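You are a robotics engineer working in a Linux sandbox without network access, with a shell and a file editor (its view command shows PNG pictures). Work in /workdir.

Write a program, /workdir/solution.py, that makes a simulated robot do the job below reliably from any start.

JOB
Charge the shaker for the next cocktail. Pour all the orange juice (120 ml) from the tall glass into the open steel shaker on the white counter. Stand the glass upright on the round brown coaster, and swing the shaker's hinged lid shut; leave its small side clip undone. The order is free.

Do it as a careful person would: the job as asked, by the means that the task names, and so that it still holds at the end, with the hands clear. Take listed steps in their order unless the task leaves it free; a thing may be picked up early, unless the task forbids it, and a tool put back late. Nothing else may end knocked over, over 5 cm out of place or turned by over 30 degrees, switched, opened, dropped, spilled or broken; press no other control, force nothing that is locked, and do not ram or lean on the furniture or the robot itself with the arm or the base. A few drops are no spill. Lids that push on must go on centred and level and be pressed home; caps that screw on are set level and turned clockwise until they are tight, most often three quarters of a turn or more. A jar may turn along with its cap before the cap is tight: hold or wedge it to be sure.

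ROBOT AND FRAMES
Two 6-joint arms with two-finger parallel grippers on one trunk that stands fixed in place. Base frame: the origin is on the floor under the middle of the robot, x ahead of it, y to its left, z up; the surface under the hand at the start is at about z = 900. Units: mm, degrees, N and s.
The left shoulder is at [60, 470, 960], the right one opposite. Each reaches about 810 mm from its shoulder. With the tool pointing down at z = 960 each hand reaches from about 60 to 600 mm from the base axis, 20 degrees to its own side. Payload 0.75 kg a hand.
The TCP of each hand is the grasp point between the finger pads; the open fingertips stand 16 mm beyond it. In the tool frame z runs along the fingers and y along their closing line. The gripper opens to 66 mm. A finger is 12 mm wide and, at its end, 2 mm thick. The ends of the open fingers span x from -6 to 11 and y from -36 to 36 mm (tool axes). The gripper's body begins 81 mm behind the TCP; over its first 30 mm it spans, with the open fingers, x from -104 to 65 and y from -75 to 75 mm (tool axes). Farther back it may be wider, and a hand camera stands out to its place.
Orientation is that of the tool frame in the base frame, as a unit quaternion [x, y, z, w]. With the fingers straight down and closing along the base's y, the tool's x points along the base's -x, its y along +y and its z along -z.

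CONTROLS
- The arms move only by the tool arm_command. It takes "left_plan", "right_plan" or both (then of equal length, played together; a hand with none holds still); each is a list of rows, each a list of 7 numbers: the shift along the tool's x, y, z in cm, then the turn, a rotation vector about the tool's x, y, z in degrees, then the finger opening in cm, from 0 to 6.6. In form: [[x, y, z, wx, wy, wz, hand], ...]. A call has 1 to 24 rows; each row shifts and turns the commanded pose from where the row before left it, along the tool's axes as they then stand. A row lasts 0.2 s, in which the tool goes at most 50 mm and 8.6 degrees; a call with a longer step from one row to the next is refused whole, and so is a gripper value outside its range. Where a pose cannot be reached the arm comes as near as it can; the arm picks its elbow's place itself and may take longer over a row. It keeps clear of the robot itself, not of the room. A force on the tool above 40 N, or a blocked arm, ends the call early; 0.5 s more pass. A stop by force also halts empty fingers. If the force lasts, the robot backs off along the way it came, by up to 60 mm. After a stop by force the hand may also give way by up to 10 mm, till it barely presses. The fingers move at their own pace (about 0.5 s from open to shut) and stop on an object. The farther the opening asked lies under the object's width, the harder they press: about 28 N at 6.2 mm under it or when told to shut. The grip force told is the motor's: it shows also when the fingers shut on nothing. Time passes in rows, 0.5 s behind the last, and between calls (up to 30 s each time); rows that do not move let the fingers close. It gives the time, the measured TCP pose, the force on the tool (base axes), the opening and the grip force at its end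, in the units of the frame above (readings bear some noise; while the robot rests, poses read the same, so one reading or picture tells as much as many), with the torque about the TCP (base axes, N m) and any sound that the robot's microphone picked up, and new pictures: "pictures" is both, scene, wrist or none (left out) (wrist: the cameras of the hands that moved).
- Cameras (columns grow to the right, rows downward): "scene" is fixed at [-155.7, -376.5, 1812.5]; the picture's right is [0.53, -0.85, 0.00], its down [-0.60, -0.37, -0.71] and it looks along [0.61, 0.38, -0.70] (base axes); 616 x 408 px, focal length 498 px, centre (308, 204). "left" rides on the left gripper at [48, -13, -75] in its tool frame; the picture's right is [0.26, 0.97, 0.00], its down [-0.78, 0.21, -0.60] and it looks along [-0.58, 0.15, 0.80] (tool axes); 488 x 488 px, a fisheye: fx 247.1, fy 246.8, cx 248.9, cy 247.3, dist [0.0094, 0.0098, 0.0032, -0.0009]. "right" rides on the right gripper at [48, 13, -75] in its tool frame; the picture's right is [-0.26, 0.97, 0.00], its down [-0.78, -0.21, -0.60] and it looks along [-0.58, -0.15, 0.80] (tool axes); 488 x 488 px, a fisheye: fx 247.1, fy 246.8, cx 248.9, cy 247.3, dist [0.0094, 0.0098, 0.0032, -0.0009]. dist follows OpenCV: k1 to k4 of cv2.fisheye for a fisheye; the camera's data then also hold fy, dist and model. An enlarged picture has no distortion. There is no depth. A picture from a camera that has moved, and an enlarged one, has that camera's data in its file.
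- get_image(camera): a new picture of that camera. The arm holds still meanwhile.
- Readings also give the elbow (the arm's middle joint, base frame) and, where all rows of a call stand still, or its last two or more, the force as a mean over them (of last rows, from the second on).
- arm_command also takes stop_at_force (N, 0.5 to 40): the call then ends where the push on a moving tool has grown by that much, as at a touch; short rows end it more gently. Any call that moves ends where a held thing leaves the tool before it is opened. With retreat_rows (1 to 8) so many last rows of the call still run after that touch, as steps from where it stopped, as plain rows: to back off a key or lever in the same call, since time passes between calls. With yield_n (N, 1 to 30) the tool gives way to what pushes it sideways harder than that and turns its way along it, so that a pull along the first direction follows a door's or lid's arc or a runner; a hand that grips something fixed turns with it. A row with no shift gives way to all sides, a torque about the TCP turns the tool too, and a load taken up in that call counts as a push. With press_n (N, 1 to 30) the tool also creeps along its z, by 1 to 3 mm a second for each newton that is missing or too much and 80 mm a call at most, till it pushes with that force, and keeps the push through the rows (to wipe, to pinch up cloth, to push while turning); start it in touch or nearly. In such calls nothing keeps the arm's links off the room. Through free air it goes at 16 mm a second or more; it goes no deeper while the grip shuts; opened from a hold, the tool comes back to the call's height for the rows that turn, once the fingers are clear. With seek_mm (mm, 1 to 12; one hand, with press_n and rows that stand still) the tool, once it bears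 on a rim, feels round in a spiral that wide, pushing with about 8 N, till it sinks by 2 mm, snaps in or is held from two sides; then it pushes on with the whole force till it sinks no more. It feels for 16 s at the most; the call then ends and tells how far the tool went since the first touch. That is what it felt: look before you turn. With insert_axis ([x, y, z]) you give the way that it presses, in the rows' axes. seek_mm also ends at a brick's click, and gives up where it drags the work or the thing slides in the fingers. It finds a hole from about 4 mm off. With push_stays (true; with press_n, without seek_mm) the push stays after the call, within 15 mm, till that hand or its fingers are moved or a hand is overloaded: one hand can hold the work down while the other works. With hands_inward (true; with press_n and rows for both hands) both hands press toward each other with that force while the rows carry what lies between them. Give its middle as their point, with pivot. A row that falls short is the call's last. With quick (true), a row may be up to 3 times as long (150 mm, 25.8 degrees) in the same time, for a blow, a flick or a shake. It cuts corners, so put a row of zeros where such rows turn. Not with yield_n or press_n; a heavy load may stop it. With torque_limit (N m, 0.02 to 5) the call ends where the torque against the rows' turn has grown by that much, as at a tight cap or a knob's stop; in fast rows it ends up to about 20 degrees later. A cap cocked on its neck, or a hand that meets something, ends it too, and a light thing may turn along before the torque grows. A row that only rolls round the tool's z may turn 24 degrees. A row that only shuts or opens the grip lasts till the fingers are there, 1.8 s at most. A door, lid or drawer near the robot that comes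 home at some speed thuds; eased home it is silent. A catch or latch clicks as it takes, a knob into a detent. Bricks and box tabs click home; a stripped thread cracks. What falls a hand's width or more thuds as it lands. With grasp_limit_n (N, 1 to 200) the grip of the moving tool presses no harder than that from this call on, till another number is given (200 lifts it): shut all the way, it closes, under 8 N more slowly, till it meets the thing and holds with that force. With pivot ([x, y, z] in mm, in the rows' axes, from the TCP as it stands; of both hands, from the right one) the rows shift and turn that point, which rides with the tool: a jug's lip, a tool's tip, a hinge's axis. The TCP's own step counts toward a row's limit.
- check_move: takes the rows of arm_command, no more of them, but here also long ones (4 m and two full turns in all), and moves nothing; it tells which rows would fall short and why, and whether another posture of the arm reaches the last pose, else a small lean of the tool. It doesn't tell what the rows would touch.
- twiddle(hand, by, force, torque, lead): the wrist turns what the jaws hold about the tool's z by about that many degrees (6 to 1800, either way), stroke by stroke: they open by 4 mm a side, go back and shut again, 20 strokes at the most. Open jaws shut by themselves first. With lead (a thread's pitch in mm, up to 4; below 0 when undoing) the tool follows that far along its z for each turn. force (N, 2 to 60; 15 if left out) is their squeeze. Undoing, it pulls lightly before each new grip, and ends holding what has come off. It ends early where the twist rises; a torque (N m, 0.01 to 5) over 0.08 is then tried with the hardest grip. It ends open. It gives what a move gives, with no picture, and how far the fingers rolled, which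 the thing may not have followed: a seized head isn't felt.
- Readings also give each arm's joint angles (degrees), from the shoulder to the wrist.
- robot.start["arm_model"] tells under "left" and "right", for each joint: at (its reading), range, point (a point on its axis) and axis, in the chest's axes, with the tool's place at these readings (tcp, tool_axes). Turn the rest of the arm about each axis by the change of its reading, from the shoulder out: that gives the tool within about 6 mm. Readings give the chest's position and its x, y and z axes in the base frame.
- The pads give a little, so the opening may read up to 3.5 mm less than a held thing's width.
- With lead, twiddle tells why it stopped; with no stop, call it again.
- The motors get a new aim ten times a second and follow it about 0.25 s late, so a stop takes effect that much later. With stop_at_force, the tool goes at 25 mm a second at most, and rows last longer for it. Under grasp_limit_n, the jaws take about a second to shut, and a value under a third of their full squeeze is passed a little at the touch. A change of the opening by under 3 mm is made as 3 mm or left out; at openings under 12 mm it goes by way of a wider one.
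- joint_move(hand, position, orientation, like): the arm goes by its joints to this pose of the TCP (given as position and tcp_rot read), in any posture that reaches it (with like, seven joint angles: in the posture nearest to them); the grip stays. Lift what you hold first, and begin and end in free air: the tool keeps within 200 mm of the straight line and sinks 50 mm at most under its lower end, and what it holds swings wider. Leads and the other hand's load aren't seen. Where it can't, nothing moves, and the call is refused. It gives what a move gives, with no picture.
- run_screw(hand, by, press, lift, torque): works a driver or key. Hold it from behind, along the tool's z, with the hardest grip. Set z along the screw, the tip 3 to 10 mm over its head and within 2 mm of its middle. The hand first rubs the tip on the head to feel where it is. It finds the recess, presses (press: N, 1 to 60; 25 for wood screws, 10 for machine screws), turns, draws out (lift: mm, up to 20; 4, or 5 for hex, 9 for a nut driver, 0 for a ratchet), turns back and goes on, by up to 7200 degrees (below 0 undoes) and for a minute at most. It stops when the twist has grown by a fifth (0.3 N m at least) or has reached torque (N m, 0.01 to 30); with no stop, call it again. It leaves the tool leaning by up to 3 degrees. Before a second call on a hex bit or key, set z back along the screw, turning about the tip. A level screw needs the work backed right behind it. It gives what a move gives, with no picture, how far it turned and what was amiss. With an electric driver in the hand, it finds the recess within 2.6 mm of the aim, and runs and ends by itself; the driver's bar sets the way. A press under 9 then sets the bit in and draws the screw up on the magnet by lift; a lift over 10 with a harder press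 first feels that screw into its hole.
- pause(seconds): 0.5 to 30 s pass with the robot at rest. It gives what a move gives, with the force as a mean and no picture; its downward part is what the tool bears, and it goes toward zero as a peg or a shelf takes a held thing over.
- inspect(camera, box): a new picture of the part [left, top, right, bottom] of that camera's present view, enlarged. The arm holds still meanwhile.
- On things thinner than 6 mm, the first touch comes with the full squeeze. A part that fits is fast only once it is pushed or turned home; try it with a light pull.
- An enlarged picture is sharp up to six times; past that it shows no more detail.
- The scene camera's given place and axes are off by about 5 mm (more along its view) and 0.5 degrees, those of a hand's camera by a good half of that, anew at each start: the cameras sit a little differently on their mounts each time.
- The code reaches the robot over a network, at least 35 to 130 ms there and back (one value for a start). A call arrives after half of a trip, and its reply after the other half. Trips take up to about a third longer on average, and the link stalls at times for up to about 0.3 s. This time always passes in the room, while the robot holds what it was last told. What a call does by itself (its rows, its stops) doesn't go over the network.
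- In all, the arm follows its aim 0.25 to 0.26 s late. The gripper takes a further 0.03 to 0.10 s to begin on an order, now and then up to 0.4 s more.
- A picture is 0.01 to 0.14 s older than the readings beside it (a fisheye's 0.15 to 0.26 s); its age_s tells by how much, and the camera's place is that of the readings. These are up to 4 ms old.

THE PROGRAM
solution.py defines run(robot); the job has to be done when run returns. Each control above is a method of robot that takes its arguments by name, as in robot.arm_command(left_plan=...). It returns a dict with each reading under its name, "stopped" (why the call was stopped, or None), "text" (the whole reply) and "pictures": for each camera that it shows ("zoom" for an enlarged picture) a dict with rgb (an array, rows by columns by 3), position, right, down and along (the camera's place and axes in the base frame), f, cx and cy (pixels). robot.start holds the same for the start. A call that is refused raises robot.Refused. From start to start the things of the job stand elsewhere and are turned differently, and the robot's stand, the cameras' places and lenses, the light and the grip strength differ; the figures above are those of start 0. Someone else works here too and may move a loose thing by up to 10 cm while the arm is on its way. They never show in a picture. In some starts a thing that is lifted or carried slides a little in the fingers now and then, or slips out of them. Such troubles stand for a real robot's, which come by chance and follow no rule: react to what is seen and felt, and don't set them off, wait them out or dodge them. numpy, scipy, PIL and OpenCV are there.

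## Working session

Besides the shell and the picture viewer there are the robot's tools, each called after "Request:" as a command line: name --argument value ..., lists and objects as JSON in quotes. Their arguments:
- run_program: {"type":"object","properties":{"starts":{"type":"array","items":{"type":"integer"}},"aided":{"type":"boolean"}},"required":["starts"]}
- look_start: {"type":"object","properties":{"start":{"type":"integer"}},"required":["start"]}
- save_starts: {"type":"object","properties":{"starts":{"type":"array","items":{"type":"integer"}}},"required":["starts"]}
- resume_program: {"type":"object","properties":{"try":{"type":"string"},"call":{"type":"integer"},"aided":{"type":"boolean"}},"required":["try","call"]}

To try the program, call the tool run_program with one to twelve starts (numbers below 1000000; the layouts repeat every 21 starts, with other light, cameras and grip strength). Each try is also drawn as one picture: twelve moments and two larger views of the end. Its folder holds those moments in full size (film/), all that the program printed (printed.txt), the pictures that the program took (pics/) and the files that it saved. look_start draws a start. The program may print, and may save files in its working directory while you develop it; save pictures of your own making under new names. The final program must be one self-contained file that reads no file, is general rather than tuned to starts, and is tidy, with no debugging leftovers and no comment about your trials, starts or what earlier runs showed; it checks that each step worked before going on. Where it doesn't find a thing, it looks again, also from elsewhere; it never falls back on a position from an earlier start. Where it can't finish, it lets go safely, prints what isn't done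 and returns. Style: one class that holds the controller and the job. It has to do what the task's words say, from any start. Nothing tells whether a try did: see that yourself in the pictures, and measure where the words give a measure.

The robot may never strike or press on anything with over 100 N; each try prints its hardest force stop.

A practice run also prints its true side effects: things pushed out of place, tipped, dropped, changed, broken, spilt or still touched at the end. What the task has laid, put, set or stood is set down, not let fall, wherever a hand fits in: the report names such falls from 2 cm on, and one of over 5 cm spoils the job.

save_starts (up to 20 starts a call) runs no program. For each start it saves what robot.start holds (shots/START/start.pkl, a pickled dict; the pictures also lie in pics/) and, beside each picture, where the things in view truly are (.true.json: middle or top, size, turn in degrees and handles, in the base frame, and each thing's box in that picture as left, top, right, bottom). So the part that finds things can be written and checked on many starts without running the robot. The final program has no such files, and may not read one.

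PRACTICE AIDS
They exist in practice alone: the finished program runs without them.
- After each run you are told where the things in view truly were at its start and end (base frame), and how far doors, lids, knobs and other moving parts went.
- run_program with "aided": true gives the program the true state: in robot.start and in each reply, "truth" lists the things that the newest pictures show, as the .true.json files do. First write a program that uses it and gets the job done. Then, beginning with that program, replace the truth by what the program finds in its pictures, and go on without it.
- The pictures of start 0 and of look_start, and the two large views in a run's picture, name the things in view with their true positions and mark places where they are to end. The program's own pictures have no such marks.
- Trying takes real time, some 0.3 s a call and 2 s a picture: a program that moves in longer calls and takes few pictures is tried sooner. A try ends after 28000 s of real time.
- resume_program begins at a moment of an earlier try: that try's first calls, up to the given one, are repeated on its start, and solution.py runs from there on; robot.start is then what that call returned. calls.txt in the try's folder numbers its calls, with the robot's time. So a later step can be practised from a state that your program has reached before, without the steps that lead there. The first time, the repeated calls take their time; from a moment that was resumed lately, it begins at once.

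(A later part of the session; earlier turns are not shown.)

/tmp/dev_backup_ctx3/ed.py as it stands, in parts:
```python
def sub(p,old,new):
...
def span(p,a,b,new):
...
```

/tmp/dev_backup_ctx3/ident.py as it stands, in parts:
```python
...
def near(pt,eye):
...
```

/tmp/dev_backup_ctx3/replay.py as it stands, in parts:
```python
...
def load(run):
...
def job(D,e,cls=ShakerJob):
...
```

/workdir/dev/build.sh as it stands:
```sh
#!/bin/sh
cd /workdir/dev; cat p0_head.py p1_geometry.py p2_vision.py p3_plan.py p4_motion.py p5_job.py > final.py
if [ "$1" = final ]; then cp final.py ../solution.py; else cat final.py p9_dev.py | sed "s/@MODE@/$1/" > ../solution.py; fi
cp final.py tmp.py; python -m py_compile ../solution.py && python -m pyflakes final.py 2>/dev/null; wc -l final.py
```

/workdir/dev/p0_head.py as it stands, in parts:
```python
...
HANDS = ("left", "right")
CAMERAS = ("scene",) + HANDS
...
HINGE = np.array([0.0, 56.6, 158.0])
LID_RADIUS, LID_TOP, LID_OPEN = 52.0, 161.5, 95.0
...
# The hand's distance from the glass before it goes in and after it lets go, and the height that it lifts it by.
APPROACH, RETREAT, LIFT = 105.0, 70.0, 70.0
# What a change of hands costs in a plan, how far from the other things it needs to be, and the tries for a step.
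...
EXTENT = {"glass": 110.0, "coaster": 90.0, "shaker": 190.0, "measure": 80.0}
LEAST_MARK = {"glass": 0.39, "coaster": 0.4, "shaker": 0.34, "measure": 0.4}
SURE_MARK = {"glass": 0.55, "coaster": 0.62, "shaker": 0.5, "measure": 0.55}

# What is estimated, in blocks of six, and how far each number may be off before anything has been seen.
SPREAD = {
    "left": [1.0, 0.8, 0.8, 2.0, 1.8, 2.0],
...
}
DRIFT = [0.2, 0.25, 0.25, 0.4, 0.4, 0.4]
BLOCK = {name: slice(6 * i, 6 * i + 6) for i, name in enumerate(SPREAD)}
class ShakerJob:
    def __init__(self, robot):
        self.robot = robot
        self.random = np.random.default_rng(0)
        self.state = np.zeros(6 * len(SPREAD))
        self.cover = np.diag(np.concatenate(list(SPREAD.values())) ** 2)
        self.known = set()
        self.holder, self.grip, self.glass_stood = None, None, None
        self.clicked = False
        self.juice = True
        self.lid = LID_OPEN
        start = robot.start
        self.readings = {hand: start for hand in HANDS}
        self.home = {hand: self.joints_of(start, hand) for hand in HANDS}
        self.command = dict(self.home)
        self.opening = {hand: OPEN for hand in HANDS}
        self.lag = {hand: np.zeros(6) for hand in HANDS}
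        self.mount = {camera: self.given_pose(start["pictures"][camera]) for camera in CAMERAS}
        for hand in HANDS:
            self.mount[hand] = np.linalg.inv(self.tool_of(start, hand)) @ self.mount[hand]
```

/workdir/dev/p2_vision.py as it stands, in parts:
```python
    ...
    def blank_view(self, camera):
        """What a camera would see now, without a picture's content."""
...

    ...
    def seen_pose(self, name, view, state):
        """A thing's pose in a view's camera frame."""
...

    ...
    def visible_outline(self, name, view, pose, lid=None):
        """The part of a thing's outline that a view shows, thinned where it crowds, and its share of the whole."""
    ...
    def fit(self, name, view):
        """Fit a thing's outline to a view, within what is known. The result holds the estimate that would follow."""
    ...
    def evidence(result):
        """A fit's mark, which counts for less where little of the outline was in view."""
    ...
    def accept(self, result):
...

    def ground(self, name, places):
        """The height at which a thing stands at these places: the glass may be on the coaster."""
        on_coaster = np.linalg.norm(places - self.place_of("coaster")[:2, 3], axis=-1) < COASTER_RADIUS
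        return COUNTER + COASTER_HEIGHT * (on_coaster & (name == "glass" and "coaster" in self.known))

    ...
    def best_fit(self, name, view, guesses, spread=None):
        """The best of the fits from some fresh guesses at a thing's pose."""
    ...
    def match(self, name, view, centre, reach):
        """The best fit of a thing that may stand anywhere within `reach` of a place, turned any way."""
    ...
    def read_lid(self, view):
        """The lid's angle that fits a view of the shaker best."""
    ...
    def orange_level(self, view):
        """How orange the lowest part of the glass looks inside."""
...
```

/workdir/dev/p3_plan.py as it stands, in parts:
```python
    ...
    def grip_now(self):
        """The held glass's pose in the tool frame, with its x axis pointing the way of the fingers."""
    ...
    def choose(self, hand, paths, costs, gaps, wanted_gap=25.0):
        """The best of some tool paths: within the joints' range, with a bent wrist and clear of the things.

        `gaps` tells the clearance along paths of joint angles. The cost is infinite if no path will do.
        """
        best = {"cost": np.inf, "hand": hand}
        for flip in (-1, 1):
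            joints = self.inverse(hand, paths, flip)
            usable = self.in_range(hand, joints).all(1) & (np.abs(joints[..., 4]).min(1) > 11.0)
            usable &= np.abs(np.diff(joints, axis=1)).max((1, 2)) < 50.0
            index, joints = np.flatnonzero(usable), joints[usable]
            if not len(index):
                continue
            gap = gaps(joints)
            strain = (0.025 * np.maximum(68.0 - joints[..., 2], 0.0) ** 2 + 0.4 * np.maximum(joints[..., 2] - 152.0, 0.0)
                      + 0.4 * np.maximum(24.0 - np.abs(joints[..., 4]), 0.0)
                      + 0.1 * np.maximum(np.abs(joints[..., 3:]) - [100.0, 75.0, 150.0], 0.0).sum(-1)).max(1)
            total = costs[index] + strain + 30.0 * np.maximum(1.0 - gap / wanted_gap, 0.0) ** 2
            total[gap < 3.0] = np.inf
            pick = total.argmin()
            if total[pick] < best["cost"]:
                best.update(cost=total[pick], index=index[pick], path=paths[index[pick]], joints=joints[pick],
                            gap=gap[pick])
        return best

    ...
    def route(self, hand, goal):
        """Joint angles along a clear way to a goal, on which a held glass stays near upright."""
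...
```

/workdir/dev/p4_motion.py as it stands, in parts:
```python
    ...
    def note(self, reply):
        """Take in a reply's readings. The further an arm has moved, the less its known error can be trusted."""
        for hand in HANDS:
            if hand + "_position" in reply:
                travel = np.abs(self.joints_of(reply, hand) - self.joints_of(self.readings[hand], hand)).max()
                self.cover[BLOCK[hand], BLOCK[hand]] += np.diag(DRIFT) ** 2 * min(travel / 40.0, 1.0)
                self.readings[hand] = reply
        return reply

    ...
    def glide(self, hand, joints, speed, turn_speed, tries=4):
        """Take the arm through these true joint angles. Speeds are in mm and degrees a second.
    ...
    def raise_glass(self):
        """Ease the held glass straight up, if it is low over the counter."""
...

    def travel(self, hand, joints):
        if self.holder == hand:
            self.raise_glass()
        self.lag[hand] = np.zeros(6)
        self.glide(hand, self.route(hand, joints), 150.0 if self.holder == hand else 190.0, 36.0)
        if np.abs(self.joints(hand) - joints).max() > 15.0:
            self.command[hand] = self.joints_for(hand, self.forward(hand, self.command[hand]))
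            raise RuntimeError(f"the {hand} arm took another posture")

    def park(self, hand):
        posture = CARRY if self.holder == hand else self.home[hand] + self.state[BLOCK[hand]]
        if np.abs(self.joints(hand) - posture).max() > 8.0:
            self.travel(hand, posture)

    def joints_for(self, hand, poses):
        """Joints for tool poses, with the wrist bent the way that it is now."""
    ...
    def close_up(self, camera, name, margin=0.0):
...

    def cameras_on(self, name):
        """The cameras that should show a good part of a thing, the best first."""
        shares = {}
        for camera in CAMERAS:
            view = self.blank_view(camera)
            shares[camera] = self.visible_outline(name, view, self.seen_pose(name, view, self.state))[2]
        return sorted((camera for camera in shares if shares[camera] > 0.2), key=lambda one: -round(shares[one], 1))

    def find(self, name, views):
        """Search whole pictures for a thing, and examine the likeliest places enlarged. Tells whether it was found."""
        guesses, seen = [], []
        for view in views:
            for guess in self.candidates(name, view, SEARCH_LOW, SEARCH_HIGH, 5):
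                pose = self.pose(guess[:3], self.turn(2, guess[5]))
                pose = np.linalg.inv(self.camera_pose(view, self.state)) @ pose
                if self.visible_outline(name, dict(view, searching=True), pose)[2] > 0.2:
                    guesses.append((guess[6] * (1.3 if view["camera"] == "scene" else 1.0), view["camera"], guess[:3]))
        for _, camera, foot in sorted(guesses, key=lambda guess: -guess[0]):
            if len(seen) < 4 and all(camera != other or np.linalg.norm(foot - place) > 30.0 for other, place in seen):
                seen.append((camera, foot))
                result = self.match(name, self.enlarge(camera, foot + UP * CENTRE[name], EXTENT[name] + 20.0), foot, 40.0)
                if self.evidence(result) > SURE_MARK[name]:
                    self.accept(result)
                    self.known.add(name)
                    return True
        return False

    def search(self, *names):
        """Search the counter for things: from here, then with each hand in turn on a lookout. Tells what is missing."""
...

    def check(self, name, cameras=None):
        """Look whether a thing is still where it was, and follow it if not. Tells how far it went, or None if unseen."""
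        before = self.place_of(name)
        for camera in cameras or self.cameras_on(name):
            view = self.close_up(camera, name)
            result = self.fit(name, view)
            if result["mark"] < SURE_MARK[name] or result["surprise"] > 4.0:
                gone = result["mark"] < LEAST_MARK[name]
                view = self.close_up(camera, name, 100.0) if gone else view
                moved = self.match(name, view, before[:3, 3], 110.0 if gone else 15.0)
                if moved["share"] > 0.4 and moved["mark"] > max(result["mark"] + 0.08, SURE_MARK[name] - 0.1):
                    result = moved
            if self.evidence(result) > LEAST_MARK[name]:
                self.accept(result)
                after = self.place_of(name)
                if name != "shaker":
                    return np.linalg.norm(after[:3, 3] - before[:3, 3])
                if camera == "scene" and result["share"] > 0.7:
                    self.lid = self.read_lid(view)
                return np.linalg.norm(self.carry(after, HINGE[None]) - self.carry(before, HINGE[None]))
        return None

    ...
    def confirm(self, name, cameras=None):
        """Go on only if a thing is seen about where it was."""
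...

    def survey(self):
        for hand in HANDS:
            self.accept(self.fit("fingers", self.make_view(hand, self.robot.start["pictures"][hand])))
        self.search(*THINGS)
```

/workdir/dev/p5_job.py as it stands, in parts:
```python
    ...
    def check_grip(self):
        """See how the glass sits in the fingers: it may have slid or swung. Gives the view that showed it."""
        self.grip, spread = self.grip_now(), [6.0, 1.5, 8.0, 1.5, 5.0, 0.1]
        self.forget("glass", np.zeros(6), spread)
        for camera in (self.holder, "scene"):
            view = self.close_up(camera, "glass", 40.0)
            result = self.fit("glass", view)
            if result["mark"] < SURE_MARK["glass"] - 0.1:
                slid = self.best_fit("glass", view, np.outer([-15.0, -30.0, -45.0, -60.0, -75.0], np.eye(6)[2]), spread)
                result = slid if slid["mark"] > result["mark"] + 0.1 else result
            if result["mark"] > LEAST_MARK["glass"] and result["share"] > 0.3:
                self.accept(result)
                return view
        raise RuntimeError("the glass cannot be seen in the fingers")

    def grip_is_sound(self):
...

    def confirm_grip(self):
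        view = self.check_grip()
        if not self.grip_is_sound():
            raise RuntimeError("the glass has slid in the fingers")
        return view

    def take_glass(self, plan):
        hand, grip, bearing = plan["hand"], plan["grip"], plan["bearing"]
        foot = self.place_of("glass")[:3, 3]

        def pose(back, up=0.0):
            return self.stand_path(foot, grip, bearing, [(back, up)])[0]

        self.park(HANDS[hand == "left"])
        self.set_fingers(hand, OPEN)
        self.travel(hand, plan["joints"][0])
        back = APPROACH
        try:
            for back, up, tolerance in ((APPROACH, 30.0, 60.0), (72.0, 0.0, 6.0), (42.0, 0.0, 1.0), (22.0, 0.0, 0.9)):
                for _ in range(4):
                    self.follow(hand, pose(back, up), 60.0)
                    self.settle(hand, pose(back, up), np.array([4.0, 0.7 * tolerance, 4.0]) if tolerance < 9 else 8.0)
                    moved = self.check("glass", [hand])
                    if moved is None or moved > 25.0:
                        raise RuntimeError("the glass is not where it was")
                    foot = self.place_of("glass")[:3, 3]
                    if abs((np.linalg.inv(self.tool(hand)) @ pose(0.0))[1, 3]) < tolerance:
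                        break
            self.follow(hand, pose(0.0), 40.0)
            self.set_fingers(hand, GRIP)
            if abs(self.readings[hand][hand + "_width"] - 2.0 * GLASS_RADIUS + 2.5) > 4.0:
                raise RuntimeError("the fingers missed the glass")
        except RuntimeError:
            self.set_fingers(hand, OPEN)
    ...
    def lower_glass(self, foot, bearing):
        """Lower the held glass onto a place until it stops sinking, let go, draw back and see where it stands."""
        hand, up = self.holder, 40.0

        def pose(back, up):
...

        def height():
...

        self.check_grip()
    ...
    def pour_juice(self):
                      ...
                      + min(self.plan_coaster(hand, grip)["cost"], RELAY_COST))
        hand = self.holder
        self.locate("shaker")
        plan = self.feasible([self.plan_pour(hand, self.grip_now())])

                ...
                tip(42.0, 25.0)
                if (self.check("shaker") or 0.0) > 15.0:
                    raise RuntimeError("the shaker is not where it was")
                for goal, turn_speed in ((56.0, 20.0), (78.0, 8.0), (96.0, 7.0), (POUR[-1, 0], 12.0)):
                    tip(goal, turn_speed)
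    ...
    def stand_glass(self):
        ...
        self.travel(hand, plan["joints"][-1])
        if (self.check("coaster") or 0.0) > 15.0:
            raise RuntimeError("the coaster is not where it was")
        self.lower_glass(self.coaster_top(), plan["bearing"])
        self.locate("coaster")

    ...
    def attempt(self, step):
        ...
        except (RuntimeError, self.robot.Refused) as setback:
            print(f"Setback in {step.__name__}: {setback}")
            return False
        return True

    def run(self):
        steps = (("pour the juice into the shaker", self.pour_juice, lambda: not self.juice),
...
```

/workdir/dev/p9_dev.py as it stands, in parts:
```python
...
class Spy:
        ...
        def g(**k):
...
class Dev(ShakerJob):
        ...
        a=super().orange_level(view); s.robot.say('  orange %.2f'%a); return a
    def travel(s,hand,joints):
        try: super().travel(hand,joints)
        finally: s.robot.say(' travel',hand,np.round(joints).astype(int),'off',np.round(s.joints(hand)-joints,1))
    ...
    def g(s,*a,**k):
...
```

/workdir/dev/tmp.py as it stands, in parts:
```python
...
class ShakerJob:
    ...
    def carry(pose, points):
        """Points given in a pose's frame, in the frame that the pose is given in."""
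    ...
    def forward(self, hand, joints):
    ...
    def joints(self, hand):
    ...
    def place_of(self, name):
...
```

```bash
cd /workdir/dev; cat > /tmp/e5.py <<'EOF'
from ed import *
span('p4_motion.py','    def travel(','    def park(','''    def travel(self, hand, joints, toward=None):
        """Take an arm to a posture. On its way `toward` a thing, it stops short to see that nobody has moved it."""
        if self.holder == hand:
            self.raise_glass()
        self.lag[hand] = np.zeros(6)
        path, speed = self.route(hand, joints), 150.0 if self.holder == hand else 190.0
        places = self.forward(hand, path)[:, :3, 3]
        far = np.flatnonzero(np.linalg.norm(places - places[-1], axis=1) > 90.0)
        if toward and len(far):
            pause = max([index for index in far if abs(path[index, 4]) > 8.0], default=0) + 1
            self.glide(hand, path[:pause], speed, 36.0)
            self.watch(toward)
            path, speed = path[pause:], 100.0
        self.glide(hand, path, speed, 36.0)
        if np.abs(self.joints(hand) - joints).max() > 15.0:
            self.command[hand] = self.joints_for(hand, self.forward(hand, self.command[hand]))
            raise RuntimeError(f"the {hand} arm took another posture")

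''')
span('p4_motion.py','    def cameras_on(','    def find(','''    def cameras_on(self, name, cameras):
        """Those of some cameras that should show a fair part of a thing; the fixed one first, if it shows half."""
        shares = {}
        for camera in cameras:
            view = self.blank_view(camera)
            shares[camera] = min(self.visible_outline(name, view, self.seen_pose(name, view, self.state))[2], 0.5)
        return [camera for camera in sorted(shares, key=shares.get, reverse=True) if shares[camera] > 0.2]

''')
span('p4_motion.py','    def check(','    def survey(','''    def check(self, name, cameras=CAMERAS):
        """Look whether a thing is still where it was, and follow it if not. Tells how far it went; None if unseen."""
        before = self.place_of(name)
        for camera in self.cameras_on(name, cameras):
            view = self.close_up(camera, name)
            result = self.fit(name, view)
            gone = result["mark"] < LEAST_MARK[name] + 0.05 or result["surprise"] > SURPRISING
            if gone or result["mark"] < SURE_MARK[name]:
                view = self.close_up(camera, name, 100.0) if gone else view
                moved = self.match(name, view, before[:3, 3], 110.0 if gone else 15.0)
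                to_beat = result["mark"] + (-0.08 if result["surprise"] > SURPRISING else 0.08)
                result = moved if self.evidence(moved) > max(to_beat, SURE_MARK[name]) else result
            if self.evidence(result) > LEAST_MARK[name]:
                self.accept(result)
                if name == "shaker" and camera == "scene" and result["share"] > 0.7:
                    self.lid = self.read_lid(view)
                mark = HINGE[None] * (name == "shaker")
                return np.linalg.norm(self.carry(self.place_of(name), mark) - self.carry(before, mark))
        return None

    def locate(self, name):
        """Make sure of a thing's place."""
        if (name not in self.known or self.check(name) is None) and self.search(name):
            raise RuntimeError(f"the {name} cannot be found")

    def watch(self, name, cameras=CAMERAS, needed=False):
        """Give up the present plan if a thing has been moved, or if it is `needed` in sight and is not."""
        moved = self.check(name, cameras)
        if needed if moved is None else moved > 22.0:
            raise RuntimeError(f"the {name} is not where it was")

''')
sub('p2_vision.py','''    def ground(self, name, places):''','''    def doubt(self, hand, spread):
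        """Trust what is known of an arm's error less."""
        self.cover[BLOCK[hand], BLOCK[hand]] += np.diag(np.square(spread))

    def ground(self, name, places):''')
sub('p4_motion.py','''                self.cover[BLOCK[hand], BLOCK[hand]] += np.diag(DRIFT) ** 2 * min(travel / 40.0, 1.0)
''','''                self.doubt(hand, DRIFT * np.sqrt(min(travel / 40.0, 1.0)))
''')
sub('p0_head.py','DRIFT = [0.2, 0.25, 0.25, 0.4, 0.4, 0.4]','DRIFT = np.array([0.2, 0.25, 0.25, 0.4, 0.4, 0.4])')
sub('p0_head.py','''LEAST_MARK = {"glass": 0.39,''','''LEAST_MARK = {"glass": 0.33,''')
sub('p0_head.py','''"shaker": 0.5, "measure": 0.55}
''','''"shaker": 0.5, "measure": 0.55}
# A fit this many standard deviations from what was expected suggests that the thing has moved.
SURPRISING = 4.5
''')
sub('p0_head.py','''        self.lid = LID_OPEN
''','''        self.lid = LID_OPEN
        self.setbacks = 0
''')
sub('p3_plan.py','''            total[gap < 3.0] = np.inf
''','''            total += min(self.setbacks, 3) * self.random.random(len(total))
            total[gap < 3.0] = np.inf
''')
sub('p3_plan.py','''        `gaps` tells the clearance along paths of joint angles. The cost is infinite if no path will do.
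''','''        `gaps` tells the clearance along paths of joint angles. The cost is infinite if no path will do.
        After setbacks some chance comes in, so that a way that has failed is not taken over and over.
''')
sub('p5_job.py','''            if result["mark"] < SURE_MARK["glass"] - 0.1:
                slid = self.best_fit("glass", view, np.outer([-15.0, -30.0, -45.0, -60.0, -75.0], np.eye(6)[2]), spread)
                result = slid if slid["mark"] > result["mark"] + 0.1 else result
''','''            if result["mark"] < SURE_MARK["glass"] - 0.1 or result["surprise"] > SURPRISING - 1.0:
                slid = self.best_fit("glass", view, np.outer([-15.0, -30.0, -45.0, -60.0, -75.0], np.eye(6)[2]), spread)
                to_beat = result["mark"] + (-0.03 if result["surprise"] > SURPRISING - 1.0 else 0.1)
                result = slid if slid["mark"] > to_beat else result
''')
sub('p5_job.py','''    def confirm_grip(self):
        view = self.check_grip()
        if not self.grip_is_sound():
            raise RuntimeError("the glass has slid in the fingers")
        return view
''','''    def sight_glass(self):
        """Let the fixed camera see the held glass, if it can: that ties the hand to the things that it is near."""
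        if self.cameras_on("glass", ["scene"]):
            self.doubt(self.holder, 2.0 * DRIFT)
            result = self.fit("glass", self.close_up("scene", "glass", 40.0))
            if self.evidence(result) > SURE_MARK["glass"]:
                self.accept(result)
''')
sub('p5_job.py','''        self.travel(hand, plan["joints"][0])
        back = APPROACH
''','''        self.travel(hand, plan["joints"][0], "glass")
        self.watch("glass", ["scene"])
        back = APPROACH
''')
sub('p5_job.py','''                    moved = self.check("glass", [hand])
                    if moved is None or moved > 25.0:
                        raise RuntimeError("the glass is not where it was")
''','''                    self.watch("glass", [hand], needed=True)
''')
sub('p5_job.py','''        self.raise_glass()
        self.confirm_grip()
''','''        self.raise_glass()
        self.check_grip()
        if not self.grip_is_sound():
            self.lower_glass(foot, bearing)
            raise RuntimeError("the glass slid in the fingers as it was lifted")
''')
sub('p5_job.py','''        hand, up = self.holder, 40.0
''','''        hand = self.holder
''')
sub('p5_job.py','''        self.check_grip()
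        grip = self.grip_now()
''','''        self.check_grip()
        self.sight_glass()
        grip, up = self.grip_now(), np.clip(height(), 0.0, 40.0)
''')
sub('p5_job.py','''        self.travel(hand, plan["joints"][0])
        self.confirm("shaker")
        full = self.orange_level(self.confirm_grip())
''','''        self.travel(hand, plan["joints"][0], "shaker")
        self.watch("shaker", needed=True)
        full = self.orange_level(self.check_grip())
        if not self.grip_is_sound():
            raise RuntimeError("the glass has slid in the fingers")
        self.sight_glass()
''')
sub('p5_job.py','''                if (self.check("shaker") or 0.0) > 15.0:
                    raise RuntimeError("the shaker is not where it was")
''','''                self.watch("shaker")
''')
sub('p5_job.py','''        if (self.check("coaster") or 0.0) > 15.0:
            raise RuntimeError("the coaster is not where it was")
''','''        self.watch("coaster")
''')
sub('p5_job.py','''        self.travel(hand, plan["joints"][0])
        self.confirm("shaker")
''','''        self.travel(hand, plan["joints"][0], "shaker")
        self.watch("shaker", needed=True)
''')
sub('p5_job.py','''            print(f"Setback in {step.__name__}: {setback}")
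''','''            print(f"Setback in {step.__name__}: {setback}")
            self.setbacks += 1
            for hand in HANDS:
                self.doubt(hand, 3.0 * DRIFT)
''')
sub('p0_head.py','APPROACH, RETREAT, LIFT = 105.0, 70.0, 70.0','APPROACH, RETREAT, LIFT = 105.0, 70.0, 60.0')
sub('p9_dev.py','''    def travel(s,hand,joints):
        try: super().travel(hand,joints)''','''    def travel(s,hand,joints,toward=None):
        try: super().travel(hand,joints,toward)''')
EOF
cp -r /workdir/dev /workdir/dev_v1; PYTHONPATH=. python /tmp/e5.py && ./build.sh; cat > t_slid.py <<'EOF'
from replay import *
for run,n in (('024_start2145',26),('020_start29',29)):
    D=load(run); e=[e for e in D['log'] if e['n']==n and e['name']=='glass'][0]
    J,v=job(D,e); spread=[6.0, 1.5, 8.0, 1.5, 5.0, 0.1]; s0,c0=J.state.copy(),J.cover.copy()
    def show(r):
        J.accept(r); g=np.linalg.inv(J.grip_now()); print(run,'m %.2f sh %.2f su %.1f'%(r['mark'],r['share'],r['surprise']),g[:3,3].round()); J.state,J.cover=s0.copy(),c0.copy()
    show(J.fit('glass',v))
    for z in (-15,-30,-45,-60,-75): show(J.best_fit('glass',v,[z*np.eye(6)[2]],spread))
EOF
python t_slid.py
```

```text
1300 final.py
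024_start2145 m 0.71 sh 0.46 su 6.7 [  6.  -1. 127.]
024_start2145 m 0.69 sh 0.47 su 4.8 [  6.  -1. 127.]
024_start2145 m 0.69 sh 0.46 su 3.2 [  7.  -0. 129.]
024_start2145 m 0.70 sh 0.45 su 1.4 [  7.  -0. 129.]
024_start2145 m 0.70 sh 0.45 su 0.9 [  8.  -0. 130.]
024_start2145 m 0.73 sh 0.45 su 2.5 [  8.  -0. 130.]
020_start29 m 0.63 sh 0.56 su 5.0 [  6.   0. 114.]
020_start29 m 0.64 sh 0.58 su 2.9 [  5.  -0. 112.]
020_start29 m 0.64 sh 0.54 su 1.7 [  7.   1. 115.]
020_start29 m 0.62 sh 0.53 su 0.9 [  7.   1. 116.]
020_start29 m 0.62 sh 0.54 su 2.3 [  7.   1. 116.]
020_start29 m 0.62 sh 0.54 su 4.1 [  7.   1. 117.]
```

```bash
cd /workdir; ls dev; wc -l dev/p*.py; ls runs | tail -20
```

```text
build.sh
calls.py
core_motion.py
core_vision.py
e1.py
e2.py
e3.py
ed.py
final.py
fitmodel.py
fric.pkl
id_0_left.pkl
id_0_right.pkl
id_13_left.pkl
id_13_right.pkl
id_21_left.pkl
id_21_right.pkl
ident.py
ident2.py
kin.py
mean_left.pkl
mean_right.pkl
mkexp.py
mont.py
p0_head.py
p1_geometry.py
p2_vision.py
p3_plan.py
p4_motion.py
p5_job.py
p9_dev.py
replay.py
sag.npy
stub.py
summ.py
t_cross.py
t_empty.py
t_end.py
t_false.py
t_fing.py
t_free.py
t_fric.py
t_fric2.py
t_fric3.py
t_fric4.py
t_grip.py
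t_gz.py
t_hand.py
t_lid.py
t_lid2.py
t_low.py
t_marks.py
t_plan.py
t_plan2.py
t_post.py
t_q2.py
t_refit.py
t_relay.py
t_sag.py
t_search.py
t_shape.py
t_slid.py
t_slide.py
t_weak.py
test1.py
tmp.py
vis.py
  119 dev/p0_head.py
  113 dev/p1_geometry.py
  351 dev/p2_vision.py
  200 dev/p3_plan.py
  246 dev/p4_motion.py
  271 dev/p5_job.py
   77 dev/p9_dev.py
 1377 total
021_start38
021_start39
021_start40
021_start41
021_start42
021_start43
022_start38
023_start0
024_start1044
024_start10953
024_start12054
024_start13155
024_start2145
024_start3246
024_start4347
024_start5448
024_start6549
024_start7650
024_start8751
024_start9852
```

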